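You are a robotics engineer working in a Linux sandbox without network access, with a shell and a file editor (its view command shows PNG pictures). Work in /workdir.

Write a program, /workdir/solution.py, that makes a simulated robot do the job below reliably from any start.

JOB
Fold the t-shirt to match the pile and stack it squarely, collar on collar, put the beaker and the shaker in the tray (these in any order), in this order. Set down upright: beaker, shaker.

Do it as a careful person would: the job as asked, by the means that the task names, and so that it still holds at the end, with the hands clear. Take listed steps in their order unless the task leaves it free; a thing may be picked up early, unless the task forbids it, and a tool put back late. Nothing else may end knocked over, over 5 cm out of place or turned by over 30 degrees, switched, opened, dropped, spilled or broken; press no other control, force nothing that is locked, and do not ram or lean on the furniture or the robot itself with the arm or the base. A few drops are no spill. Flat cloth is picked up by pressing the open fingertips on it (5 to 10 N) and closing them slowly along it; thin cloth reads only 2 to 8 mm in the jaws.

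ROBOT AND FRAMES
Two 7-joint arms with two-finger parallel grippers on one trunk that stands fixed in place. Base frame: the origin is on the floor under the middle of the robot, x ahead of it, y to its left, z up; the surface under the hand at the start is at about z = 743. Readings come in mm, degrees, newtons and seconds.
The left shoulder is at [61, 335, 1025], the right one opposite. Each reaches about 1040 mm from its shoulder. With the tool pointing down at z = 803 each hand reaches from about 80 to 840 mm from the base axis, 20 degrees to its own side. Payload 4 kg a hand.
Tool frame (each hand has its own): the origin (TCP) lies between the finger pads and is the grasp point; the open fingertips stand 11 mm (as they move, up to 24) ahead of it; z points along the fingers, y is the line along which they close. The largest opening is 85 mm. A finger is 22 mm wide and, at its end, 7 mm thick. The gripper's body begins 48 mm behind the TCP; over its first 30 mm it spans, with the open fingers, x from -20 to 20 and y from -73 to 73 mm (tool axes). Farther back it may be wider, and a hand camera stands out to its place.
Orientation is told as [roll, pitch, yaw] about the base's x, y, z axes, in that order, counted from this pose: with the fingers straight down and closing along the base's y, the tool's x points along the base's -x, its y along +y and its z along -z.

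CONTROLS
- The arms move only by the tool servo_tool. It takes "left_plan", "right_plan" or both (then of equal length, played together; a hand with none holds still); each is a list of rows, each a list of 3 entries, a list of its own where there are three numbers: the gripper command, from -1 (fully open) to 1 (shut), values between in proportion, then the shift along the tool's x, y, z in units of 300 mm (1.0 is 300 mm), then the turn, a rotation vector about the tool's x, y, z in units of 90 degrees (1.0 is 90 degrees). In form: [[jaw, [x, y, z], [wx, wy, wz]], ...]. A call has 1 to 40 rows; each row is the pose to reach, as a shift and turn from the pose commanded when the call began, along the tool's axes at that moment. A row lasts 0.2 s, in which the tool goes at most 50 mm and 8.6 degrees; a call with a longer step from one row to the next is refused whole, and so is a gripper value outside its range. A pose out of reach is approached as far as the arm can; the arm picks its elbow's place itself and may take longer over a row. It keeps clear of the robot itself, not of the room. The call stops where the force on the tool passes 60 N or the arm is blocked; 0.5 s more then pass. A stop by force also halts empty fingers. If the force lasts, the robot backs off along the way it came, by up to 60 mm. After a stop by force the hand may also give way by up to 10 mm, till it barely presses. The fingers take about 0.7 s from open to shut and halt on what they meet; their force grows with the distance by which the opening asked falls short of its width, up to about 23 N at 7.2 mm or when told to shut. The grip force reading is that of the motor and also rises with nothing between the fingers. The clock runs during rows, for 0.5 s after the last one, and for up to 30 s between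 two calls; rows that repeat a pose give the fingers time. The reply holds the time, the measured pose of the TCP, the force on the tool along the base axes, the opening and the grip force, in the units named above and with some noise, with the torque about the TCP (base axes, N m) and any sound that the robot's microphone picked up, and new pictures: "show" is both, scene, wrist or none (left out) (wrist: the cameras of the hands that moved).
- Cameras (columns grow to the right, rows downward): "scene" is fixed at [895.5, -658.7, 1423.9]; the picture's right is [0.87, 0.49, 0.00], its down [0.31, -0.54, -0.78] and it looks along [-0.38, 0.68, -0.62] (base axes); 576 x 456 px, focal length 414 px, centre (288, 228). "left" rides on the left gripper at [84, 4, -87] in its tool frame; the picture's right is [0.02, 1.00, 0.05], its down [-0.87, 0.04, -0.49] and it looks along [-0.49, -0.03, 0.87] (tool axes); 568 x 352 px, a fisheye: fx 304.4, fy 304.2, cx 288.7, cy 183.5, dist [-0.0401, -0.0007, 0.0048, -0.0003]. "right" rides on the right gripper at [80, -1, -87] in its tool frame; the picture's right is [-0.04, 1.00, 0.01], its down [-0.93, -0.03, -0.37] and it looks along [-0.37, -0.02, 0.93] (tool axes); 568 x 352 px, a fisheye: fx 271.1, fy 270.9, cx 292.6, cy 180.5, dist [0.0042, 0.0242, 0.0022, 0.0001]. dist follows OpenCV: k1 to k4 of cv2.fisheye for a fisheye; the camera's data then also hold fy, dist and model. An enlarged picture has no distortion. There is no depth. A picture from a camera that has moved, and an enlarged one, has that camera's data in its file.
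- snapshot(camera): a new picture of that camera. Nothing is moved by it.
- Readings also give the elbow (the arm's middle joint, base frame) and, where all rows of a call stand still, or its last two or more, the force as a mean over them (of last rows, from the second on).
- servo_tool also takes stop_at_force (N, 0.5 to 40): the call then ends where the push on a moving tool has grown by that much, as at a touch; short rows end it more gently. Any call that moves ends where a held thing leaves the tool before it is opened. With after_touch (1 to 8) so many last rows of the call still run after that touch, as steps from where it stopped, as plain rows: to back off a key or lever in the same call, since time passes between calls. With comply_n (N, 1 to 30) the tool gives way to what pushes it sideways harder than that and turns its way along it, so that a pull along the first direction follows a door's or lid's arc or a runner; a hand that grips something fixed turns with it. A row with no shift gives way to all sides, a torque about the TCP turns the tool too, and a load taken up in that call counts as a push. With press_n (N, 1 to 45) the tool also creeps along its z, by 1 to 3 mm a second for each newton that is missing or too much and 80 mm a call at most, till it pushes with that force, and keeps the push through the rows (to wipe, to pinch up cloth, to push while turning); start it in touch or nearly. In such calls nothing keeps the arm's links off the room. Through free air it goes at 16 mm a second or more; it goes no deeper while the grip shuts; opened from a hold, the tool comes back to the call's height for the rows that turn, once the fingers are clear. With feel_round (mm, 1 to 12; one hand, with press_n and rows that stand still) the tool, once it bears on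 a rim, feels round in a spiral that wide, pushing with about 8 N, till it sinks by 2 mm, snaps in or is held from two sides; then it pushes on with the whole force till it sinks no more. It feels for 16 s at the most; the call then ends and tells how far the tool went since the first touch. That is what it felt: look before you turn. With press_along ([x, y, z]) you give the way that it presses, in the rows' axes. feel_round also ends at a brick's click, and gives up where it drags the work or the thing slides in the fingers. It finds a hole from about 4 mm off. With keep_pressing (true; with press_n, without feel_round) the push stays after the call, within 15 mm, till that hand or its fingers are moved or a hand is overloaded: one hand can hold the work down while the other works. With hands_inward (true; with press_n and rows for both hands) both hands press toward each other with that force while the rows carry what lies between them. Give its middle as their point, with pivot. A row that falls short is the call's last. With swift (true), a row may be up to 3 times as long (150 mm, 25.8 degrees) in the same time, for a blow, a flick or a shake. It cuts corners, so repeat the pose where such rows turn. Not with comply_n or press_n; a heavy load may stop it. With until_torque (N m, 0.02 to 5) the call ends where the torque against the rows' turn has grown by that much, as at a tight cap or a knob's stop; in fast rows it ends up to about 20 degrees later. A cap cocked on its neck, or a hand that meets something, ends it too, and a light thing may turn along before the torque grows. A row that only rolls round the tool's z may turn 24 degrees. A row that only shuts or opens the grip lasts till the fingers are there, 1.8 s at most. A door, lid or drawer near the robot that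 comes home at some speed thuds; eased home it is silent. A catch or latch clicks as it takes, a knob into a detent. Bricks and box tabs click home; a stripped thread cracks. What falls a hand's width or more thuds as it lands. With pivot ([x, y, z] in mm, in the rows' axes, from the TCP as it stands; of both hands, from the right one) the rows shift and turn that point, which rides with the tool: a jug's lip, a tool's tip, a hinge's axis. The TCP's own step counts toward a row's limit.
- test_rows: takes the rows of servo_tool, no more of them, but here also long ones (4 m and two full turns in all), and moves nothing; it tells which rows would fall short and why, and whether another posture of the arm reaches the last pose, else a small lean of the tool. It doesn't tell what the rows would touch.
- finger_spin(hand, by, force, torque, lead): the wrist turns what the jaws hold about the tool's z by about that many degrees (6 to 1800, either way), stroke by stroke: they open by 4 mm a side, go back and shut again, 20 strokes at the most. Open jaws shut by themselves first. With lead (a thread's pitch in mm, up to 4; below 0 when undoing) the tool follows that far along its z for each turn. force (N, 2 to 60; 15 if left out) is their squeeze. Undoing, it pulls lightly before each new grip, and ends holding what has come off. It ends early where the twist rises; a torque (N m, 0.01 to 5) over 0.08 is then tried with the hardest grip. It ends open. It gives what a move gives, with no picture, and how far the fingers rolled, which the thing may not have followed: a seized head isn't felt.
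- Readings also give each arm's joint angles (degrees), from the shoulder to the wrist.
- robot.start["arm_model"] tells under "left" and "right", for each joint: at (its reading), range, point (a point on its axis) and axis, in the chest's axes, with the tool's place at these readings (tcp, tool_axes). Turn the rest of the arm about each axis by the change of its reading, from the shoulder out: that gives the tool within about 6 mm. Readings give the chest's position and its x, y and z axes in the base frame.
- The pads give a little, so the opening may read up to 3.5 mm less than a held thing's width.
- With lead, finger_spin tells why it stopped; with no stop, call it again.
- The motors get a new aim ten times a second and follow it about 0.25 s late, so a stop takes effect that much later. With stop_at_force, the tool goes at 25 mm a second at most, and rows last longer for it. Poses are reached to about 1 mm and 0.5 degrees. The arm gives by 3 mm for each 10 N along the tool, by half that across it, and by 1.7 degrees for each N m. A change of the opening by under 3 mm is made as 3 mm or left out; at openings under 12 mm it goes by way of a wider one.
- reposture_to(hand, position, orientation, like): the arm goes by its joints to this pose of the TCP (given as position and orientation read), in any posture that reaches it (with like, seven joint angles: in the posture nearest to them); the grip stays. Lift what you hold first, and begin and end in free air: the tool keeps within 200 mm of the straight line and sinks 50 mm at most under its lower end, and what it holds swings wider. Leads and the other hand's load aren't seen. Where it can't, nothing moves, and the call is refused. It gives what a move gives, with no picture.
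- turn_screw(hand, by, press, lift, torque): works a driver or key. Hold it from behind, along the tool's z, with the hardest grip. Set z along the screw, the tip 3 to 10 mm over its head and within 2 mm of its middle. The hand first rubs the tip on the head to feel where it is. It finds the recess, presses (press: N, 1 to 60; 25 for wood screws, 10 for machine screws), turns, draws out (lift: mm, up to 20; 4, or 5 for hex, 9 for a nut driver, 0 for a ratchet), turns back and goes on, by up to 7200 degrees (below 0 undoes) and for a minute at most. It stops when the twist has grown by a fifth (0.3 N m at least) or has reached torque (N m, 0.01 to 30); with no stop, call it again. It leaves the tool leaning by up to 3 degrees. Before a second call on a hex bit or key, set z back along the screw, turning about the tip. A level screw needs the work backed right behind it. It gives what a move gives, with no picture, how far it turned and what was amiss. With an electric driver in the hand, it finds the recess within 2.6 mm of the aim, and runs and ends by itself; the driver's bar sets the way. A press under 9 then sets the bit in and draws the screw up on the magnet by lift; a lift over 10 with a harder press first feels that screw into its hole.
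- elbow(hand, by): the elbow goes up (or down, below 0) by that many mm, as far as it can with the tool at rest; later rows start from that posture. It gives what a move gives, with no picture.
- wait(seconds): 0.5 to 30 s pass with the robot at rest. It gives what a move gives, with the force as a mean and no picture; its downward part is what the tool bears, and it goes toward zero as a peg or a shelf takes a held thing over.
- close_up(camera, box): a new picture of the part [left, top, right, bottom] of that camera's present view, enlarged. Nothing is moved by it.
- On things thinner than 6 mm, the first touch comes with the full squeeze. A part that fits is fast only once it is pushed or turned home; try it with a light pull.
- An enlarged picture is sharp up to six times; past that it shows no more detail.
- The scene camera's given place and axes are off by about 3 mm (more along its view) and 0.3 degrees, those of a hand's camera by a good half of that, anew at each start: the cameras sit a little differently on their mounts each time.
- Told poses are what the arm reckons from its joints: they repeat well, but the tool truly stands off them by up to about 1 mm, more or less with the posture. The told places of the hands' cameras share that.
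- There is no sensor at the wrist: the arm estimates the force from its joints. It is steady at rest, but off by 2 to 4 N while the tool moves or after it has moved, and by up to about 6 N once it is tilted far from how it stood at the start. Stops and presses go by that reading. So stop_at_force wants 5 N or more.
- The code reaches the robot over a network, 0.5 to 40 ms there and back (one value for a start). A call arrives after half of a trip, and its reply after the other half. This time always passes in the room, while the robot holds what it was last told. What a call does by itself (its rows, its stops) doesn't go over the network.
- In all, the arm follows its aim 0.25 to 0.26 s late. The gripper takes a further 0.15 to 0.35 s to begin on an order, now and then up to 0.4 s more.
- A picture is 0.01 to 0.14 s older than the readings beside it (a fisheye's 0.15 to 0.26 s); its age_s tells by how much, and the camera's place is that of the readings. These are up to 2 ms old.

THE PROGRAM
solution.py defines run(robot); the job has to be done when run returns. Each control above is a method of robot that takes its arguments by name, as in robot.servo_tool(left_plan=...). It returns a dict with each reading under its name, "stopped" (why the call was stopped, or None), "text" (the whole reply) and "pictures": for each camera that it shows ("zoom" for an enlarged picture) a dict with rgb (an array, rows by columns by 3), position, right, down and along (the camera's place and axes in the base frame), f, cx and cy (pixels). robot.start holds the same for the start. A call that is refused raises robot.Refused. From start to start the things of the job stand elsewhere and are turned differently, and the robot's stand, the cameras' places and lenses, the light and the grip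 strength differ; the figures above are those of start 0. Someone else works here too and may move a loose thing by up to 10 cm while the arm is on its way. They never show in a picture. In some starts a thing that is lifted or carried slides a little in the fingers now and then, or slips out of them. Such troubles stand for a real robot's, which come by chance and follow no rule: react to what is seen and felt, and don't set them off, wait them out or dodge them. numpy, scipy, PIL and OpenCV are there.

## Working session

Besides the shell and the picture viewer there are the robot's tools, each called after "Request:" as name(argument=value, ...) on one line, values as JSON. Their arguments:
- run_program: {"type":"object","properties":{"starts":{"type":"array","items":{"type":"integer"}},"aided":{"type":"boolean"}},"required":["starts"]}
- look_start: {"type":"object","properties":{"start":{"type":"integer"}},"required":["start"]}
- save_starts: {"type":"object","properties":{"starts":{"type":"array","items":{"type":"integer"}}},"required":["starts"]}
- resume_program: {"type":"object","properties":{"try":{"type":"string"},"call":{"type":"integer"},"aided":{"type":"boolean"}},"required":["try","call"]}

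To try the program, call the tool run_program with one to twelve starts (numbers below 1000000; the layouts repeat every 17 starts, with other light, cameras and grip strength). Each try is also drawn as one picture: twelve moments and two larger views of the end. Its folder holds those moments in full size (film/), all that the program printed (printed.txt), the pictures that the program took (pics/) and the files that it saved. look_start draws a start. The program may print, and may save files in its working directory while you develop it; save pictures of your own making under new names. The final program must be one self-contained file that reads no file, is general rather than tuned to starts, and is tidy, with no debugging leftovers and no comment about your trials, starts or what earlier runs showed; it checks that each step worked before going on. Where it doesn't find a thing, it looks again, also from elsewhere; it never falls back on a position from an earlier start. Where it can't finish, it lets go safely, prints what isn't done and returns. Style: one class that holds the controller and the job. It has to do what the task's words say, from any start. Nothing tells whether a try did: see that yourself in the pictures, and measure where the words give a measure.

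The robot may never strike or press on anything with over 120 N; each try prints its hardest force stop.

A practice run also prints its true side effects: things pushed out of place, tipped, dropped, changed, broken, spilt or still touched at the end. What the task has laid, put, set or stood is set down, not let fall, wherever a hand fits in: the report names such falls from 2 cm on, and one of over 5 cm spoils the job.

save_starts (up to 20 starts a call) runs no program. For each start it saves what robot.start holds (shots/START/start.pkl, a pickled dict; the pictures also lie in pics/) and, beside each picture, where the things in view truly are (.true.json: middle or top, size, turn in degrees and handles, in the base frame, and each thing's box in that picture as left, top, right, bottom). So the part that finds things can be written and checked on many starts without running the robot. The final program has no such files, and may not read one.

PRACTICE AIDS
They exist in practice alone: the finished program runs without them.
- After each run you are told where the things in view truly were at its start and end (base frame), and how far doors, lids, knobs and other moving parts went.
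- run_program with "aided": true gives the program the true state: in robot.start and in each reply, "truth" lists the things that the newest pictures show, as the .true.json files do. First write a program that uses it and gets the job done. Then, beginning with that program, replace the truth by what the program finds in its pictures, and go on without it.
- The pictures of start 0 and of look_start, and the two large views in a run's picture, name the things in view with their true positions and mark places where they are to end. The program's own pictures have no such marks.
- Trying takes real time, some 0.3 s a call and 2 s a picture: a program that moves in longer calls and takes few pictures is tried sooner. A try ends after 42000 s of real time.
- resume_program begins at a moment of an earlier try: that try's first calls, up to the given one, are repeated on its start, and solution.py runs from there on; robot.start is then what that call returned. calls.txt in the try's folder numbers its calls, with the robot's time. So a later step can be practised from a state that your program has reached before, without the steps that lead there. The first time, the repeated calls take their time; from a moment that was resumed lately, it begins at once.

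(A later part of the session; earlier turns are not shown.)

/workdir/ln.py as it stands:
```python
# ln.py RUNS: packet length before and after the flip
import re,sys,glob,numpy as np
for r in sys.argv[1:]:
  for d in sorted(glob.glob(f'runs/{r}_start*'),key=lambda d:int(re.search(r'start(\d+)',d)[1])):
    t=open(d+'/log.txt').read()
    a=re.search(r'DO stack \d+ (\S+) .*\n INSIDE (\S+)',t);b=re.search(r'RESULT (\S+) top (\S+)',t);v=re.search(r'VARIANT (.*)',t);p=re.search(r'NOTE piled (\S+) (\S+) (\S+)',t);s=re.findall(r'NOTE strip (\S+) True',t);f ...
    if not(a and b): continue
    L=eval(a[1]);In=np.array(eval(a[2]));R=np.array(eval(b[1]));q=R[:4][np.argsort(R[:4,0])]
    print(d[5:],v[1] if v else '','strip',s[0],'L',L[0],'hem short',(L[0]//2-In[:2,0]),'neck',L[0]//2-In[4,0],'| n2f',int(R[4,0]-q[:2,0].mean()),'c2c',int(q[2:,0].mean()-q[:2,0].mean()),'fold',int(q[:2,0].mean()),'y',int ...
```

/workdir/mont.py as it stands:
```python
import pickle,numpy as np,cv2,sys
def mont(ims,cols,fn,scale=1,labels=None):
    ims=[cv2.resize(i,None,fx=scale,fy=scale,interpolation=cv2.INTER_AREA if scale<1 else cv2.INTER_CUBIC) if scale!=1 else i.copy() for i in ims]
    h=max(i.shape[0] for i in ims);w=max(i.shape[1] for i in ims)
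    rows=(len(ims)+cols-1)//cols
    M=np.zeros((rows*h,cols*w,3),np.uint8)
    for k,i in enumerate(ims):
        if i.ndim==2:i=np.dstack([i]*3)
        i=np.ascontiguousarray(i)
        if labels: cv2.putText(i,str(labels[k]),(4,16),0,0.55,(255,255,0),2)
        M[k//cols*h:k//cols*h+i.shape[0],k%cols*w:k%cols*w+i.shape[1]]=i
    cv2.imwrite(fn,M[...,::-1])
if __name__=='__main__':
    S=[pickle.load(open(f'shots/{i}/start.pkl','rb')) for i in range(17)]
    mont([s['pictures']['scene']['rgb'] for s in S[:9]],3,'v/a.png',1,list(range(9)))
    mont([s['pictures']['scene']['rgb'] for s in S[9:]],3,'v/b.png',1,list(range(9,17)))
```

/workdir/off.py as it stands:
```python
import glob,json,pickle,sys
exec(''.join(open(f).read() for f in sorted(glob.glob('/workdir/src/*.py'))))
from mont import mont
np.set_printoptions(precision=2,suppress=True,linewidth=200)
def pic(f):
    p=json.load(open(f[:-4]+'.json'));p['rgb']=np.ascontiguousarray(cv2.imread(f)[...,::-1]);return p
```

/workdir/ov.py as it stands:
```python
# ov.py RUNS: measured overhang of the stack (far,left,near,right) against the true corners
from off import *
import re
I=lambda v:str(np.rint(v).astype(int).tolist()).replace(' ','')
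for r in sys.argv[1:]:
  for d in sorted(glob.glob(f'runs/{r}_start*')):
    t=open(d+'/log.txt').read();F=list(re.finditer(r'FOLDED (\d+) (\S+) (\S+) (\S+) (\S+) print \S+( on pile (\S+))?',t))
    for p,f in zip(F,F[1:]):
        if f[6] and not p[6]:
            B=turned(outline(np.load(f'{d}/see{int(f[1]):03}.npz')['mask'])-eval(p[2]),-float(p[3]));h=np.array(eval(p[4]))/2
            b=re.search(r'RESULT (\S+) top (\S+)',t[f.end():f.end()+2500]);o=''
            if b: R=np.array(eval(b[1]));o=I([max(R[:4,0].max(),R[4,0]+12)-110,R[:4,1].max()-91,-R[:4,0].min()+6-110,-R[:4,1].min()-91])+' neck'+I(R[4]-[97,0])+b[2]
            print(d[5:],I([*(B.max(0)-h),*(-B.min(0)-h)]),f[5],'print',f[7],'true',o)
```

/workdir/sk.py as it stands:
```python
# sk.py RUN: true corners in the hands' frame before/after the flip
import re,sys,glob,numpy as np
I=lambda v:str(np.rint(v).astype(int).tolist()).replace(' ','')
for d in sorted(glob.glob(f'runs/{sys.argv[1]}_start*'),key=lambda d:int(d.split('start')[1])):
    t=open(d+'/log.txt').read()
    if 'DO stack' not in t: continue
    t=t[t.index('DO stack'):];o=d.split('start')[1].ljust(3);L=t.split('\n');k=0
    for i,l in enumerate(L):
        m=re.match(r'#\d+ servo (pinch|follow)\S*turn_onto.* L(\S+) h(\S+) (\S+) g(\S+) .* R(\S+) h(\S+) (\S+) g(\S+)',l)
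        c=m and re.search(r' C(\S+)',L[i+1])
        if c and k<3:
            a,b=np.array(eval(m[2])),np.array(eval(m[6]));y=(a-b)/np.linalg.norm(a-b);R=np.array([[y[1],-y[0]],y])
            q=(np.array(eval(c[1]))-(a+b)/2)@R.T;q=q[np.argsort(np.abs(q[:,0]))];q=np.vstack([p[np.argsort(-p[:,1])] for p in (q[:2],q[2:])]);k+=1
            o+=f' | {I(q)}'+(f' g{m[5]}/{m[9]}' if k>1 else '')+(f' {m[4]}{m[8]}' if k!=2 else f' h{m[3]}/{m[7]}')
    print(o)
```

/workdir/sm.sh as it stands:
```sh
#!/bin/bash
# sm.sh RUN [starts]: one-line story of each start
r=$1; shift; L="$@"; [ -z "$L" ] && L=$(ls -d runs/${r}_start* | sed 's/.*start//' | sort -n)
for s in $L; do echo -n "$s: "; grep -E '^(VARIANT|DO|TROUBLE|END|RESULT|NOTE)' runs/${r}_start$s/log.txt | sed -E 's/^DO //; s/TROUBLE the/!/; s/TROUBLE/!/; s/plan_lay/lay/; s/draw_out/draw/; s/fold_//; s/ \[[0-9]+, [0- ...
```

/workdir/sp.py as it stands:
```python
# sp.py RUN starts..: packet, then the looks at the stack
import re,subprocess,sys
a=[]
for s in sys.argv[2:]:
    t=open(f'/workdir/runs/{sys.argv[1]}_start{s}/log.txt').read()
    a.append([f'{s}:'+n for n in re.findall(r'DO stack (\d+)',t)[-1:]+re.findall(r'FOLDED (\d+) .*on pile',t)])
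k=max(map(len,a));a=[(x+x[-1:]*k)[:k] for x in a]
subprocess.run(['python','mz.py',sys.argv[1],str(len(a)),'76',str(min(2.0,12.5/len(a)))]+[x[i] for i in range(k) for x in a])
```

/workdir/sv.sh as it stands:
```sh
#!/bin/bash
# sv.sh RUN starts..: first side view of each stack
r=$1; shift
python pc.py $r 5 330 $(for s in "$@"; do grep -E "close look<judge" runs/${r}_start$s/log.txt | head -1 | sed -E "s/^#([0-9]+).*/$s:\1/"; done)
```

Request:
run_program(starts=[35,36,37,38,39,40,41,42,43,44,45,46], aided=true)

```text
start 35: the program ran to its end; ended at 765 s after 377 calls; force stops 0; side effects: none; picture: runs/023_start35/film.png
truly, at the start (base frame, mm): teal t-shirt middle [473.0, 432.0, 777.0], its own corners (two of the hem, then the upper outer ends) [[442.0, 395.0, 745.0], [461.0, 459.0, 745.0], [468.0, 529.0, 745.0], [489.0, 356.0, 744.0]], the middle of its top edge [474.0, 470.0, 795.0], 18% lying open; beaker middle [609.0, 349.0, 771.0], turned 33.0 degrees; tray top [759.0, -273.0, 748.0], turned -65.0 degrees; shaker middle [740.0, 248.0, 782.0], turned 101.0 degrees; folded teal t-shirt middle [545.0, -305.0, 774.0], turned -81.0 degrees; folded teal t-shirt middle [554.0, -299.0, 753.0], turned -84.0 degrees
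truly, at the end (base frame, mm): teal t-shirt middle [534.0, -311.0, 796.0], its own corners (two of the hem, then the upper outer ends) [[619.0, -241.0, 798.0], [630.0, -333.0, 798.0], [541.0, -344.0, 797.0], [543.0, -313.0, 790.0]], the middle of its top edge [638.0, -289.0, 787.0], 28% lying open; beaker middle [744.0, -238.0, 776.0], turned -17.0 degrees; tray top [759.0, -273.0, 748.0], turned -65.0 degrees; shaker middle [776.0, -306.0, 787.0], turned 141.0 degrees
Done: folding the t-shirt and stacking it squarely on the pile.
Done: standing the beaker and the shaker in the tray.

start 36: the program ran to its end; ended at 903 s after 442 calls; force stops 0; side effects: none; picture: runs/023_start36/film.png
truly, at the start (base frame, mm): teal t-shirt middle [582.0, 338.0, 764.0], its own corners (two of the hem, then the upper outer ends) [[553.0, 299.0, 732.0], [569.0, 363.0, 732.0], [574.0, 433.0, 732.0], [602.0, 262.0, 732.0]], the middle of its top edge [582.0, 376.0, 783.0], 19% lying open; beaker middle [707.0, 174.0, 760.0], turned 42.0 degrees; tray top [606.0, -423.0, 736.0], turned -102.0 degrees; shaker middle [795.0, 263.0, 771.0], turned 44.0 degrees; folded teal t-shirt middle [424.0, -380.0, 762.0], turned -99.0 degrees; folded teal t-shirt middle [437.0, -377.0, 741.0], turned -102.0 degrees
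truly, at the end (base frame, mm): teal t-shirt middle [416.0, -380.0, 785.0], its own corners (two of the hem, then the upper outer ends) [[505.0, -356.0, 781.0], [516.0, -424.0, 784.0], [413.0, -355.0, 787.0], [421.0, -372.0, 777.0]], the middle of its top edge [514.0, -399.0, 780.0], 27% lying open; beaker middle [601.0, -459.0, 765.0], turned -18.0 degrees; tray top [606.0, -423.0, 736.0], turned -102.0 degrees; shaker middle [615.0, -386.0, 776.0], turned 72.0 degrees
Done: folding the t-shirt and stacking it squarely on the pile.
Done: standing the beaker and the shaker in the tray.

start 37: the program ran to its end; ended at 555 s after 271 calls; force stops 0; side effects: none; picture: runs/023_start37/film.png
truly, at the start (base frame, mm): teal t-shirt middle [455.0, 174.0, 777.0], its own corners (two of the hem, then the upper outer ends) [[425.0, 136.0, 745.0], [442.0, 200.0, 745.0], [449.0, 270.0, 745.0], [473.0, 98.0, 744.0]], the middle of its top edge [456.0, 212.0, 795.0], 18% lying open; beaker middle [641.0, 331.0, 772.0], turned 57.0 degrees; tray top [661.0, -432.0, 748.0], turned -72.0 degrees; shaker middle [621.0, 55.0, 780.0], turned -51.0 degrees; folded teal t-shirt middle [438.0, -470.0, 774.0], turned -89.0 degrees
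truly, at the end (base frame, mm): teal t-shirt middle [481.0, 1.0, 765.0], its own corners (two of the hem, then the upper outer ends) [[501.0, -102.0, 745.0], [408.0, -138.0, 745.0], [521.0, -81.0, 747.0], [500.0, 50.0, 761.0]], the middle of its top edge [591.0, 116.0, 752.0], 28% lying open; beaker middle [652.0, -397.0, 777.0], turned 6.0 degrees; tray top [661.0, -432.0, 748.0], turned -72.0 degrees; shaker middle [672.0, -469.0, 785.0], turned 29.0 degrees; folded teal t-shirt middle [438.0, -470.0, 774.0], turned -89.0 degrees; folded teal t-shirt middle [448.0, -465.0, 753.0], turned -92.0 degrees; tray middle [661.0, -432.0, 751.0], turned -72.0 degrees
Done: folding the t-shirt and stacking it squarely on the pile.
Done: standing the beaker and the shaker in the tray.

start 38: the program ran to its end; ended at 582 s after 288 calls; force stops 0; side effects: none; picture: runs/023_start38/film.png
truly, at the start (base frame, mm): teal t-shirt middle [533.0, 222.0, 774.0], its own corners (two of the hem, then the upper outer ends) [[512.0, 178.0, 742.0], [514.0, 245.0, 742.0], [505.0, 314.0, 742.0], [567.0, 152.0, 742.0]], the middle of its top edge [525.0, 259.0, 793.0], 18% lying open; beaker middle [756.0, 92.0, 769.0], turned 60.0 degrees; tray top [545.0, -509.0, 745.0], turned -112.0 degrees; shaker middle [669.0, -2.0, 778.0], turned -35.0 degrees; folded teal t-shirt middle [348.0, -492.0, 772.0], turned -103.0 degrees; folded teal t-shirt middle [358.0, -492.0, 751.0], turned -105.0 degrees; tray middle [545.0, -509.0, 748.0], turned -112.0 degrees
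truly, at the end (base frame, mm): teal t-shirt middle [476.0, -77.0, 763.0], its own corners (two of the hem, then the upper outer ends) [[472.0, -166.0, 742.0], [371.0, -177.0, 742.0], [530.0, -154.0, 743.0], [533.0, -36.0, 766.0]], the middle of its top edge [590.0, 25.0, 757.0], 29% lying open; beaker middle [560.0, -474.0, 774.0], turned 90.0 degrees; tray top [546.0, -509.0, 745.0], turned -112.0 degrees; shaker middle [531.0, -544.0, 783.0], turned -81.0 degrees; folded teal t-shirt middle [348.0, -492.0, 772.0], turned -103.0 degrees; folded teal t-shirt middle [358.0, -492.0, 751.0], turned -105.0 degrees; tray middle [546.0, -509.0, 748.0], turned -112.0 degrees
Done: folding the t-shirt and stacking it squarely on the pile.
Done: standing the beaker and the shaker in the tray.

start 39: the program ran to its end; ended at 850 s after 379 calls; force stops 0; side effects: none; picture: runs/023_start39/film.png
truly, at the start (base frame, mm): teal t-shirt middle [579.0, 180.0, 778.0], its own corners (two of the hem, then the upper outer ends) [[563.0, 134.0, 746.0], [558.0, 201.0, 746.0], [541.0, 269.0, 746.0], [621.0, 114.0, 745.0]], the middle of its top edge [567.0, 216.0, 796.0], 18% lying open; beaker middle [752.0, 394.0, 770.0], turned 89.0 degrees; tray top [766.0, -434.0, 749.0], turned -96.0 degrees; shaker middle [701.0, 236.0, 780.0], turned 171.0 degrees
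truly, at the end (base frame, mm): teal t-shirt middle [616.0, -21.0, 754.0], its own corners (two of the hem, then the upper outer ends) [[593.0, 179.0, 757.0], [657.0, 184.0, 746.0], [758.0, -53.0, 746.0], [683.0, -108.0, 758.0]], the middle of its top edge [565.0, -204.0, 746.0], 64% lying open; beaker middle [916.0, -424.0, 770.0], turned 38.0 degrees; tray top [766.0, -434.0, 749.0], turned -96.0 degrees; shaker middle [840.0, -615.0, 780.0], turned 90.0 degrees
e Exception('time')
                                        ^^^^^^^^^^^^^^^^^^^^^^^
Exception: time

start 40: the program ran to its end; ended at 764 s after 361 calls; force stops 0; side effects: none; picture: runs/023_start40/film.png
truly, at the start (base frame, mm): teal t-shirt middle [556.0, 302.0, 772.0], its own corners (two of the hem, then the upper outer ends) [[521.0, 268.0, 740.0], [547.0, 329.0, 740.0], [564.0, 398.0, 740.0], [563.0, 224.0, 740.0]], the middle of its top edge [562.0, 339.0, 791.0], 18% lying open; beaker middle [715.0, 256.0, 766.0], turned -9.0 degrees; tray top [617.0, -420.0, 744.0], turned -102.0 degrees; shaker middle [659.0, 397.0, 776.0], turned 170.0 degrees; folded teal t-shirt middle [418.0, -400.0, 770.0], turned -95.0 degrees; folded teal t-shirt middle [428.0, -397.0, 749.0], turned -98.0 degrees; tray middle [617.0, -420.0, 747.0], turned -102.0 degrees
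truly, at the end (base frame, mm): teal t-shirt middle [407.0, -402.0, 792.0], its own corners (two of the hem, then the upper outer ends) [[508.0, -389.0, 794.0], [495.0, -462.0, 794.0], [434.0, -355.0, 790.0], [426.0, -461.0, 795.0]], the middle of its top edge [513.0, -413.0, 785.0], 27% lying open; beaker middle [609.0, -458.0, 771.0], turned 10.0 degrees; tray top [617.0, -420.0, 744.0], turned -102.0 degrees; shaker middle [627.0, -387.0, 781.0], turned 81.0 degrees
Done: folding the t-shirt and stacking it squarely on the pile.
Done: standing the beaker and the shaker in the tray.

start 41: the program ran to its end; ended at 732 s after 338 calls; force stops 0; side effects: none; picture: runs/023_start41/film.png
truly, at the start (base frame, mm): teal t-shirt middle [377.0, 420.0, 778.0], its own corners (two of the hem, then the upper outer ends) [[368.0, 372.0, 746.0], [354.0, 437.0, 746.0], [329.0, 503.0, 746.0], [428.0, 360.0, 746.0]], the middle of its top edge [361.0, 454.0, 797.0], 19% lying open; beaker middle [536.0, 270.0, 775.0], turned 18.0 degrees; tray top [665.0, -284.0, 750.0], turned -75.0 degrees; shaker middle [641.0, 426.0, 781.0], turned 69.0 degrees; folded teal t-shirt middle [477.0, -355.0, 776.0], turned -78.0 degrees; folded teal t-shirt middle [488.0, -346.0, 755.0], turned -81.0 degrees; tray middle [665.0, -284.0, 752.0], turned -75.0 degrees
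truly, at the end (base frame, mm): teal t-shirt middle [461.0, -366.0, 800.0], its own corners (two of the hem, then the upper outer ends) [[531.0, -298.0, 796.0], [563.0, -391.0, 802.0], [480.0, -320.0, 797.0], [473.0, -366.0, 805.0]], the middle of its top edge [563.0, -342.0, 803.0], 27% lying open; beaker middle [673.0, -318.0, 780.0], turned 71.0 degrees; tray top [665.0, -284.0, 750.0], turned -75.0 degrees; shaker middle [654.0, -250.0, 786.0], turned 1.0 degrees
Done: folding the t-shirt and stacking it squarely on the pile.
Done: standing the beaker and the shaker in the tray.

start 42: the program ran to its end; ended at 738 s after 318 calls; force stops 0; side effects: none; picture: runs/023_start42/film.png
truly, at the start (base frame, mm): teal t-shirt middle [377.0, 296.0, 770.0], its own corners (two of the hem, then the upper outer ends) [[372.0, 247.0, 738.0], [352.0, 311.0, 738.0], [320.0, 373.0, 738.0], [433.0, 241.0, 737.0]], the middle of its top edge [357.0, 328.0, 788.0], 19% lying open; beaker middle [563.0, 474.0, 766.0], turned 26.0 degrees; tray top [621.0, -367.0, 741.0], turned -97.0 degrees; shaker middle [552.0, 297.0, 775.0], turned 108.0 degrees; folded teal t-shirt middle [412.0, -407.0, 767.0], turned -84.0 degrees; folded teal t-shirt middle [421.0, -403.0, 746.0], turned -86.0 degrees; tray middle [621.0, -367.0, 744.0], turned -97.0 degrees
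truly, at the end (base frame, mm): teal t-shirt middle [462.0, 124.0, 751.0], its own corners (two of the hem, then the upper outer ends) [[432.0, -41.0, 738.0], [375.0, -35.0, 742.0], [478.0, 113.0, 780.0], [446.0, 141.0, 742.0]], the middle of its top edge [531.0, 261.0, 741.0], 39% lying open; beaker middle [782.0, -337.0, 766.0], turned -4.0 degrees; tray top [621.0, -367.0, 741.0], turned -97.0 degrees; shaker middle [765.0, -467.0, 775.0], turned 48.0 degrees
e Exception('time')
                                        ^^^^^^^^^^^^^^^^^^^^^^^
Exception: time

start 43: the program ran to its end; ended at 856 s after 393 calls; force stops 0; side effects: none; picture: runs/023_start43/film.png
truly, at the start (base frame, mm): teal t-shirt middle [448.0, 167.0, 764.0], its own corners (two of the hem, then the upper outer ends) [[442.0, 119.0, 733.0], [424.0, 183.0, 732.0], [394.0, 247.0, 733.0], [502.0, 111.0, 732.0]], the middle of its top edge [429.0, 200.0, 783.0], 18% lying open; beaker middle [526.0, 297.0, 757.0], turned 75.0 degrees; tray top [774.0, -459.0, 736.0], turned -75.0 degrees; shaker middle [607.0, 30.0, 768.0], turned 117.0 degrees; folded teal t-shirt middle [572.0, -479.0, 762.0], turned -78.0 degrees; folded teal t-shirt middle [582.0, -474.0, 741.0], turned -80.0 degrees
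truly, at the end (base frame, mm): teal t-shirt middle [566.0, -479.0, 784.0], its own corners (two of the hem, then the upper outer ends) [[660.0, -440.0, 784.0], [650.0, -520.0, 782.0], [587.0, -438.0, 783.0], [594.0, -520.0, 783.0]], the middle of its top edge [665.0, -474.0, 779.0], 27% lying open; beaker middle [766.0, -424.0, 762.0], turned 45.0 degrees; tray top [774.0, -459.0, 736.0], turned -75.0 degrees; shaker middle [785.0, -501.0, 773.0], turned 176.0 degrees
Done: folding the t-shirt and stacking it squarely on the pile.
Done: standing the beaker and the shaker in the tray.

start 44: the program ran to its end; ended at 583 s after 286 calls; force stops 0; side effects: none; picture: runs/023_start44/film.png
truly, at the start (base frame, mm): teal t-shirt middle [489.0, 294.0, 769.0], its own corners (two of the hem, then the upper outer ends) [[472.0, 248.0, 737.0], [469.0, 314.0, 737.0], [454.0, 383.0, 738.0], [530.0, 226.0, 737.0]], the middle of its top edge [478.0, 330.0, 788.0], 18% lying open; beaker middle [685.0, 161.0, 762.0], turned 124.0 degrees; tray top [736.0, -396.0, 741.0], turned -92.0 degrees; shaker middle [556.0, 420.0, 775.0], turned -83.0 degrees; folded teal t-shirt middle [545.0, -409.0, 767.0], turned -83.0 degrees; folded teal t-shirt middle [555.0, -403.0, 746.0], turned -86.0 degrees
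truly, at the end (base frame, mm): teal t-shirt middle [546.0, -11.0, 759.0], its own corners (two of the hem, then the upper outer ends) [[492.0, -112.0, 738.0], [500.0, -135.0, 738.0], [602.0, -65.0, 737.0], [580.0, -52.0, 744.0]], the middle of its top edge [624.0, 126.0, 749.0], 27% lying open; beaker middle [736.0, -431.0, 767.0], turned 155.0 degrees; tray top [736.0, -396.0, 741.0], turned -92.0 degrees; shaker middle [738.0, -362.0, 780.0], turned 167.0 degrees; folded teal t-shirt middle [545.0, -409.0, 767.0], turned -83.0 degrees; folded teal t-shirt middle [556.0, -403.0, 746.0], turned -86.0 degrees; tray middle [736.0, -396.0, 744.0], turned -92.0 degrees
Done: folding the t-shirt and stacking it squarely on the pile.
Done: standing the beaker and the shaker in the tray.

start 45: the program ran to its end; ended at 824 s after 362 calls; force stops 0; side effects: none; picture: runs/023_start45/film.png
truly, at the start (base frame, mm): teal t-shirt middle [545.0, 381.0, 772.0], its own corners (two of the hem, then the upper outer ends) [[522.0, 339.0, 740.0], [528.0, 405.0, 740.0], [522.0, 475.0, 740.0], [576.0, 310.0, 740.0]], the middle of its top edge [539.0, 419.0, 791.0], 19% lying open; beaker middle [667.0, 288.0, 767.0], turned 90.0 degrees; tray top [766.0, -261.0, 743.0], turned -101.0 degrees; shaker middle [734.0, 458.0, 776.0], turned 163.0 degrees; folded teal t-shirt middle [533.0, -265.0, 770.0], turned -90.0 degrees; folded teal t-shirt middle [543.0, -261.0, 749.0], turned -93.0 degrees
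truly, at the end (base frame, mm): teal t-shirt middle [570.0, 127.0, 751.0], its own corners (two of the hem, then the upper outer ends) [[510.0, 232.0, 763.0], [484.0, 90.0, 750.0], [551.0, 181.0, 750.0], [532.0, 89.0, 750.0]], the middle of its top edge [444.0, 137.0, 740.0], 31% lying open; beaker middle [892.0, -367.0, 767.0], turned 51.0 degrees; tray top [766.0, -261.0, 743.0], turned -101.0 degrees; shaker middle [911.0, -250.0, 776.0], turned 123.0 degrees
e Exception('time')
                                        ^^^^^^^^^^^^^^^^^^^^^^^
Exception: time

start 46: the program ran to its end; ended at 565 s after 288 calls; force stops 0; side effects: none; picture: runs/023_start46/film.png
truly, at the start (base frame, mm): teal t-shirt middle [475.0, 448.0, 777.0], its own corners (two of the hem, then the upper outer ends) [[461.0, 401.0, 745.0], [454.0, 468.0, 745.0], [434.0, 535.0, 745.0], [520.0, 384.0, 744.0]], the middle of its top edge [462.0, 484.0, 795.0], 18% lying open; beaker middle [566.0, 268.0, 770.0], turned -37.0 degrees; tray top [763.0, -264.0, 748.0], turned -95.0 degrees; shaker middle [656.0, 459.0, 783.0], turned 65.0 degrees; folded teal t-shirt middle [535.0, -189.0, 775.0], turned -76.0 degrees; folded teal t-shirt middle [545.0, -182.0, 753.0], turned -79.0 degrees
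truly, at the end (base frame, mm): teal t-shirt middle [492.0, 281.0, 761.0], its own corners (two of the hem, then the upper outer ends) [[466.0, 190.0, 745.0], [438.0, 117.0, 745.0], [604.0, 310.0, 744.0], [511.0, 326.0, 744.0]], the middle of its top edge [491.0, 394.0, 755.0], 34% lying open; beaker middle [762.0, -303.0, 775.0], turned 43.0 degrees; tray top [763.0, -264.0, 748.0], turned -95.0 degrees; shaker middle [767.0, -230.0, 788.0], turned 1.0 degrees; folded teal t-shirt middle [535.0, -189.0, 775.0], turned -76.0 degrees; folded teal t-shirt middle [545.0, -182.0, 753.0], turned -79.0 degrees; tray middle [763.0, -264.0, 751.0], turned -95.0 degrees
Done: folding the t-shirt and stacking it squarely on the pile.
Done: standing the beaker and the shaker in the tray.
```

```bash
cd /workdir && W=44 ./sm.sh 023 | sed -E 's/NOTE piled[^;]*;//g; s/RESULT[^;]*;/R;/g; s/over [0-9]+;/o;/g'; python ln.py 023 | sed 's/ pile.*//'; python ov.py 023; python sp.py 023 35 36 37 38 40 41 43 44 46 && cp v/a.png v/b.png && ./sv.sh 023 35 36 37 38 40 41 43 44 46
```

```text
35: V 28 11 18 4;draw 89 0.02;lay 114 0.39 H 0 1;lay 126 0.71 S 0 1;NOTE [7,10,41,9,-1];sides 138 0.79;o;o;NOTE strip [442,186,92] False;! shirt's sides did not fold straight;lay 182 0.35 S 0 1;lay 182 0.35 S 90 1;lay 182 0.35 S 90 -1;lay 182 0.35 S 0 -1;lay 182 0.35 S 180 1;lay 182 0.35 S 180 -1;draw 182 0.35;lay 208 0.48 S 0 1;lay 208 0.48 S 90 1;NOTE [36,38,38,8,89];lay 220 0.66 H 0 1;lay 232 0.68 S 0 1;NOTE [6,6,32,10,4];sides 244 0.82;o;o;NOTE strip [448,192,92] True;across 269;stack 282 [244,191,92] 4 ;R;fill_tray 312;END w4224;
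36: V 28 6 0 8;draw 74 -0.04;lay 100 0.31 S 0 -1;lay 112 0.42 H 0 1;lay 125 0.84 S 0 1;NOTE [6,8,20,13,-2];sides 137 0.84;o;o;NOTE strip [445,197,91] True;across 162;stack 174 [244,194,90] -3 ;R;! shirt does not lie squarely on the pile;draw 233 0.13;lay 258 0.26 H 0 1;lay 271 0.44 S 0 1;NOTE [10,12,30,8,-4];sides 283 0.77;o;o;NOTE strip [447,191,91] True;across 308;stack 320 [235,197,90] -2 ;R;fill_tray 351;! shaker did not get to its place;fill_tray 380;END w4718;
37: V 28 11 0 4;draw 73 0.04;lay 97 0.41 H 0 1;lay 109 0.75 S 0 1;NOTE [4,6,37,12,0];sides 121 0.8;o;o;NOTE strip [447,185,96] True;across 145;stack 159 [240,190,93] -3 ;R;fill_tray 192;take_off 253;END w3136;
38: V 28 6 18 4;draw 79 -0.02;! cloth slipped or caught;draw 92 0.02;lay 116 0.31 H 0 1;lay 128 0.74 S 0 1;NOTE [4,6,13,24,2];sides 140 0.88;o;o;NOTE strip [444,194,94] True;across 164;stack 177 [239,195,92] 3 ;R;fill_tray 210;take_off 271;END w3316;
39: V 28 11 0 8;draw 112 -0.02;lay 138 0.4 H 0 1;lay 150 0.71 S 0 1;NOTE [8,8,20,8,7];sides 162 0.82;o;o;NOTE strip [440,203,88] True;across 192;stack 204 [242,200,90] 11 ;R;! shirt does not lie squarely on the pile;draw 266 0.08;draw 292 0.25;lay 316 0.33 H 0 -1;lay 316 0.33 H 90 -1;lay 329 0.25 H 0 -1;lay 341 0.33 H 0 1;draw 353 0.29;END w4689;
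40: V 20 11 0 8;draw 93 0.02;draw 117 0.18;draw 139 0.17;draw 163 0.33;lay 188 0.61 H 0 1;lay 201 0.73 S 0 -1;lay 201 0.73 S 90 -1;NOTE [6,10,14,24,93];lay 215 0.79 S 0 1;NOTE [2,6,14,26,1];sides 229 0.83;o;o;NOTE strip [445,189,94] True;across 253;stack 267 [240,187,93] 1 ;R;fill_tray 298;END w4157;
41: V 28 11 0 8;draw 95 -0.05;draw 121 0.21;draw 146 0.29;lay 171 0.38 S 0 -1;NOTE [88,88,88,16,7];lay 183 0.55 H 0 1;lay 195 0.68 S 0 1;NOTE [15,15,24,10,-4];sides 207 0.78;o;o;NOTE strip [438,195,93] True;across 231;stack 243 [250,198,89] -5 ;R;fill_tray 275;END w4013;
42: V 20 6 0 8;draw 81 -0.03;draw 110 0.19;lay 135 0.37 S 0 1;lay 135 0.37 S 90 1;NOTE [22,34,52,16,90];lay 149 0.6 S 0 1;NOTE [17,21,30,12,-4];lay 161 0.73 H 0 1;lay 173 0.73 S 0 1;NOTE [6,8,26,9,2];sides 185 0.91;o;o;NOTE strip [447,203,91] True;across 215;stack 229 [236,205,92] -11 ;R;! shirt does not lie squarely on the pile;draw 290 0.04;END w4224;
43: V 20 6 18 8;draw 73 0.01;lay 97 0.4 H 0 1;lay 111 0.7 S 0 1;NOTE [2,2,33,27,-5];sides 123 0.75;o;o;NOTE strip [446,196,95] True;across 147;stack 160 [252,191,93] -5 ;! folded shirt does not match the pile;draw 179 0.24;! cloth slipped or caught;draw 192 0.09;! cloth slipped or caught;draw 210 0.12;lay 235 0.47 H 0 1;lay 247 0.71 S 0 1;NOTE [9,10,16,23,3];sides 259 0.78;o;o;NOTE strip [445,193,94] True;across 284;stack 297 [247,199,89] 0 ;R;fill_tray 330;END w4644;
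44: V 20 11 0 4;draw 91 0.0;lay 116 0.36 H 0 1;lay 129 0.74 S 0 1;NOTE [6,6,20,22,5];sides 141 0.81;o;o;NOTE strip [442,192,95] True;across 166;stack 179 [241,196,92] 0 ;R;fill_tray 210;take_off 271;END w2969;
45: V 28 6 0 4;draw 112 -0.03;lay 138 0.44 S 0 -1;NOTE [82,82,82,12,1];lay 151 0.47 H 0 1;lay 163 0.58 S 0 1;NOTE [10,11,25,15,0];sides 175 0.75;o;o;NOTE strip [449,199,90] True;across 200;stack 212 [243,211,89] -2 ;! folded shirt does not match the pile;draw 230 0.22;draw 254 0.31;lay 278 0.5 S 0 -1;NOTE [20,25,76,14,-9];lay 292 0.55 S 0 1;NOTE [10,16,37,14,-5];sides 304 0.77;o;o;NOTE strip [437,191,93] True;across 329;stack 342 [253,201,88] -6 ;! folded shirt does not match the pile;END w4460;
46: V 28 11 0 4;draw 93 -0.01;lay 117 0.35 H 0 1;lay 129 0.74 S 0 1;NOTE [3,3,14,22,1];sides 141 0.8;o;o;NOTE strip [450,197,94] True;across 165;stack 178 [247,201,91] -2 ;R;fill_tray 210;take_off 272;END w3039;
023_start35 28 11 18 4 strip [448,192,92] L 244 hem short [38 45] neck 13 | n2f 199 c2c 191 fold -105 y -6 -1 1 top 31.0 [222,197,92] [0,-4]
023_start36 28 6 0 8 strip [445,197,91] L 244 hem short [60 45] neck 14 | n2f 183 c2c 185 fold -101 y -20 -13 10 top 36.0 [224,201,91] [2,-10]
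023_start37 28 11 0 4 strip [447,185,96] L 240 hem short [41 43] neck 14 | n2f 196 c2c 195 fold -103 y 1 0 5 top 31.0 [222,195,91] [-1,9]
023_start38 28 6 18 4 strip [444,194,94] L 239 hem short [53 47] neck 16 | n2f 184 c2c 187 fold -104 y -3 -2 2 top 47.0 [217,198,91] [-7,-3]
023_start39 28 11 0 8 strip [440,203,88] L 242 hem short [61 87] neck 15 | n2f 175 c2c 187 fold -94 y 10 -13 -10 top 39.0 [221,212,89] [-2,-1]
023_start40 20 11 0 8 strip [445,189,94] L 240 hem short [43 38] neck 11 | n2f 205 c2c 198 fold -109 y 3 -15 -5 top 34.0 [225,191,93] [0,1]
023_start41 28 11 0 8 strip [438,195,93] L 250 hem short [60 46] neck 17 | n2f 199 c2c 189 fold -112 y -12 -10 -5 top 39.0 [231,198,90] [-10,-5]
023_start42 20 6 0 8 strip [447,203,91] L 236 hem short [43 52] neck 12 | n2f 188 c2c 188 fold -101 y 4 -11 16 top 35.0 [216,212,91] [8,4]
023_start43 20 6 18 8 strip [446,196,95] L 252 hem short [50 55] neck 9 | n2f 189 c2c 191 fold -97 y 8 0 -14 top 33.0 [227,200,90] [-2,14]
023_start44 20 11 0 4 strip [442,192,95] L 241 hem short [32 36] neck 11 | n2f 194 c2c 191 fold -104 y 4 -2 1 top 37.0 [223,196,90] [-9,0]
023_start46 28 11 0 4 strip [450,197,94] L 247 hem short [53 49] neck 13 | n2f 191 c2c 195 fold -98 y 9 -11 -6 top 35.0 [224,209,93] [16,5]
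023_start35 [-8,0,-1,10] 0.921 print [0,-4] true [-4,2,5,9] neck[-3,1]31.0
023_start36 [-5,-7,2,24] 0.906 print [2,-10] true [-16,-12,-1,27] neck[-15,10]36.0
023_start36 [-6,0,-7,8] 0.93 print [3,-10] true [-6,4,-5,3] neck[-5,-5]38.0
023_start37 [-6,2,-1,5] 0.906 print [-1,9] true [-5,3,3,0] neck[-4,5]31.0
023_start38 [-12,-3,1,12] 0.91 print [-7,-3] true [-18,-2,3,5] neck[-17,2]47.0
023_start39 [-8,20,-10,10] 0.893 print [-2,-1] true [-6,17,-8,4] neck[-16,-10]39.0
023_start40 [1,-2,3,12] 0.928 print [0,1] true [-2,0,10,14] neck[-1,-5]34.0
023_start41 [-11,-6,14,15] 0.897 print [-10,-5] true [-11,-6,12,14] neck[-10,-5]39.0
023_start42 [-10,8,-4,17] 0.911 print [8,4] true [-10,6,2,10] neck[-10,16]35.0
023_start43 [-4,14,-4,8] 0.896 print [-2,14] true [-6,15,-1,-1] neck[-5,-14]33.0
023_start44 [-11,4,4,9] 0.903 print [-9,0] true [-8,6,5,10] neck[-7,1]37.0
023_start46 [1,15,-5,6] 0.926 print [16,5] true [-2,17,-5,11] neck[-4,-6]35.0
```

View /workdir/v/b.png

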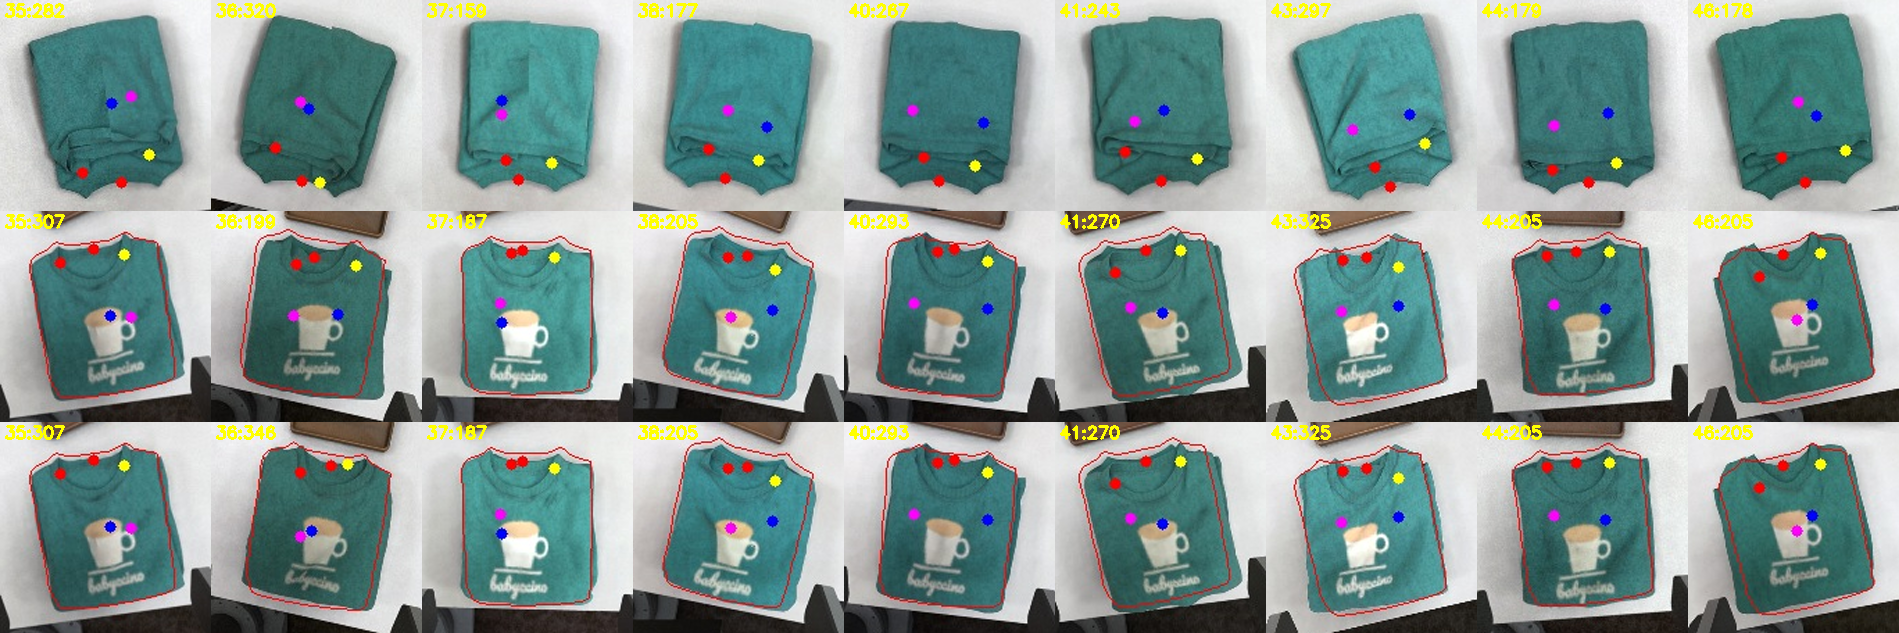

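View /workdir/v/a.png

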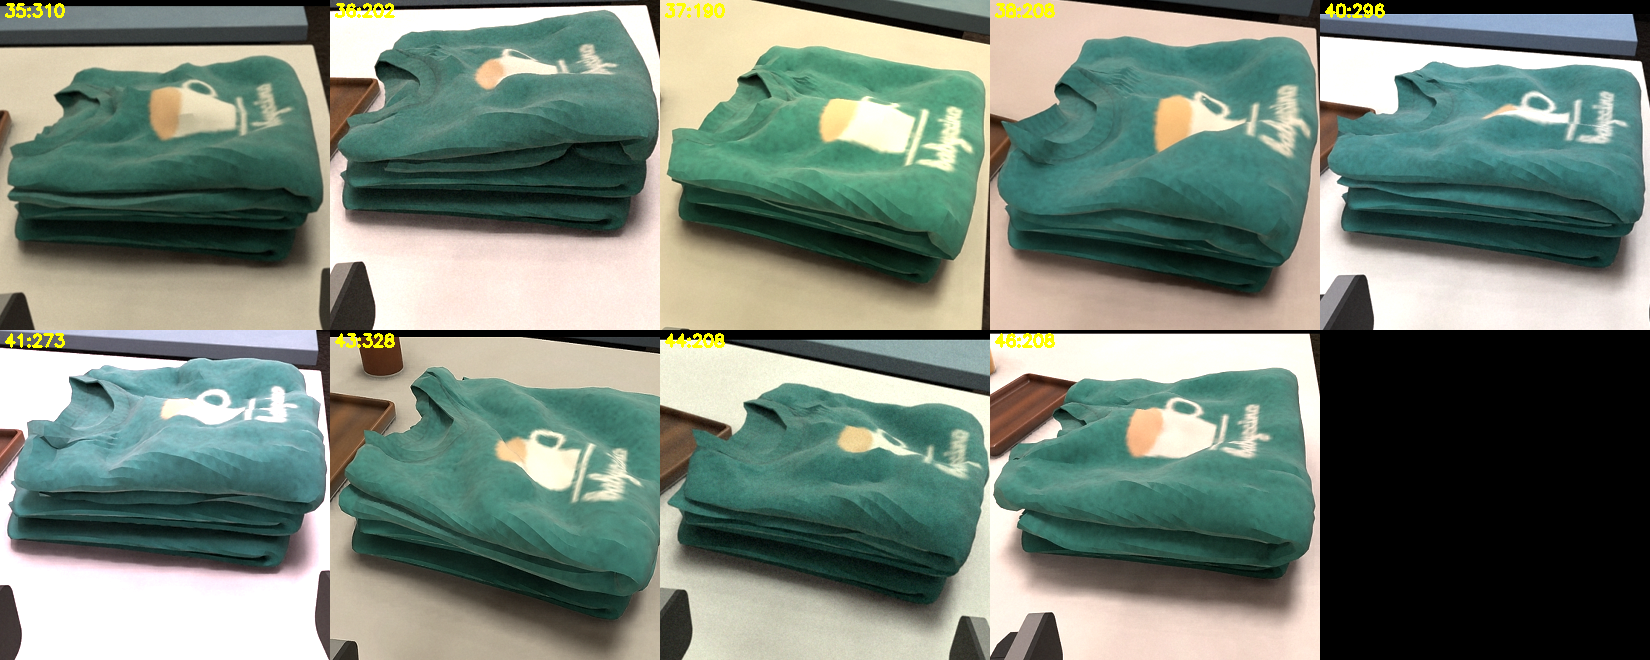

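```bash
cd /workdir; python sk.py 023 | cut -c1-250; python - <<'EOF'
import pickle,sys,numpy as np
sys.path.insert(0,'/workdir')
from mont import mont
ims=[];lab=[]
for s in (36,40,41,46):
    for t,c in (('before','right'),('after','right'),('laid','right'),('after','left'),('laid','left')):
        D=pickle.load(open(f'/workdir/runs/023_start{s}/{t}1.pkl','rb'));ims.append(np.clip(D['P'][c]['rgb']*1.5,0,255).astype(np.uint8));lab.append(f'{s} {t} {c}')
mont(ims,5,'/workdir/v/a.png',0.68,lab)
EOF
```

```text
35  | [[-27,92],[-27,-90],[180,95],[176,-94]] [-79,15,11][-78,0,11] | [[-5,86],[-9,-88],[156,91],[151,-98]] g8.7/8.7 h7.9/5.8 | [[0,97],[10,-102],[-147,79],[-126,-108]] g8.4/8.4 [-79,15,-1][-79,0,0]
36  | [[-30,95],[-38,-73],[186,88],[167,-107]] [-105,15,11][-95,0,11] | [[-3,88],[-31,-61],[167,75],[137,-120]] g7.6/9.2 h7.9/6.1 | [[-2,96],[9,-100],[-144,66],[-117,-130]] g6.9/8.2 [-95,15,-1][-115,1,-1]
37  | [[-26,101],[-27,-83],[183,89],[172,-98]] [-94,23,11][-94,0,11] | [[-6,94],[-6,-85],[163,87],[148,-101]] g7.9/7.6 h7.6/5.7 | [[0,102],[10,-89],[-142,83],[-126,-101]] g7.6/7.6 [-94,30,0][-95,0,-1]
38  | [[-25,97],[-24,-89],[182,100],[180,-87]] [-98,22,11][-78,0,10] | [[-9,97],[-34,-56],[157,94],[157,-93]] g8.8/8.8 h9.2/6.1 | [[10,96],[6,-95],[-136,87],[-134,-98]] g8.4/8.0 [-98,30,-1][-128,1,0]
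39  | [[-29,95],[-26,-94],[173,99],[174,-86]] [-89,30,11][-79,0,11] | [[3,106],[-6,-85],[152,91],[149,-96]] g7.2/8.4 h10.1/5.7 | [[14,99],[1,-94],[-129,108],[-126,-86]] g6.8/8.4 [-79,45,0][-90,0,-1]
40  | [[-25,97],[-37,-79],[184,79],[172,-97]] [-96,15,11][-86,0,11] | [[-6,90],[-10,-82],[158,76],[147,-100]] g8.0/8.0 h8.0/5.9 | [[0,98],[1,-98],[-150,79],[-138,-95]] g8.0/8.0 [-96,15,-1][-105,1,-1]
41  | [[-23,100],[-29,-90],[187,76],[171,-106]] [-87,15,11][-87,0,11] | [[-8,92],[-10,-95],[169,70],[144,-112]] g6.4/8.4 h7.3/6.1 | [[6,90],[14,-100],[-154,56],[-120,-116]] g6.4/8.0 [-77,15,0][-77,0,-1]
42  | [[-20,102],[-31,-84],[187,89],[170,-101]] [-96,15,11][-76,0,10] | [[-4,99],[5,-105],[162,85],[149,-104]] g8.7/9.6 h8.2/5.6 | [[1,103],[7,-94],[-144,90],[-141,-97]] g7.8/8.1 [-86,15,0][-106,1,-1]
43  | [[-32,96],[-30,-87],[170,102],[176,-93]] [-87,22,11][-77,0,11] | [[-1,92],[-7,-87],[145,101],[151,-94]] g9.3/8.7 h9.6/6.8 | [[-2,96],[9,-100],[-134,102],[-135,-90]] g8.7/8.4 [-66,38,-1][-77,0,0]
44  | [[-3,101],[-8,-91],[150,96],[154,-92]] [-86,23,11][-86,-1,12] | [[6,106],[10,-95],[-140,88],[-131,-97]] g8.4/8.1 h55.6/51.6
45 
46  | [[-1,94],[-7,-86],[165,91],[145,-101]] [80,0,-11][-81,-1,12] | [[-7,114],[10,-100],[-154,94],[-140,-90]] g8.4/8.0 h52.1/52.3
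```

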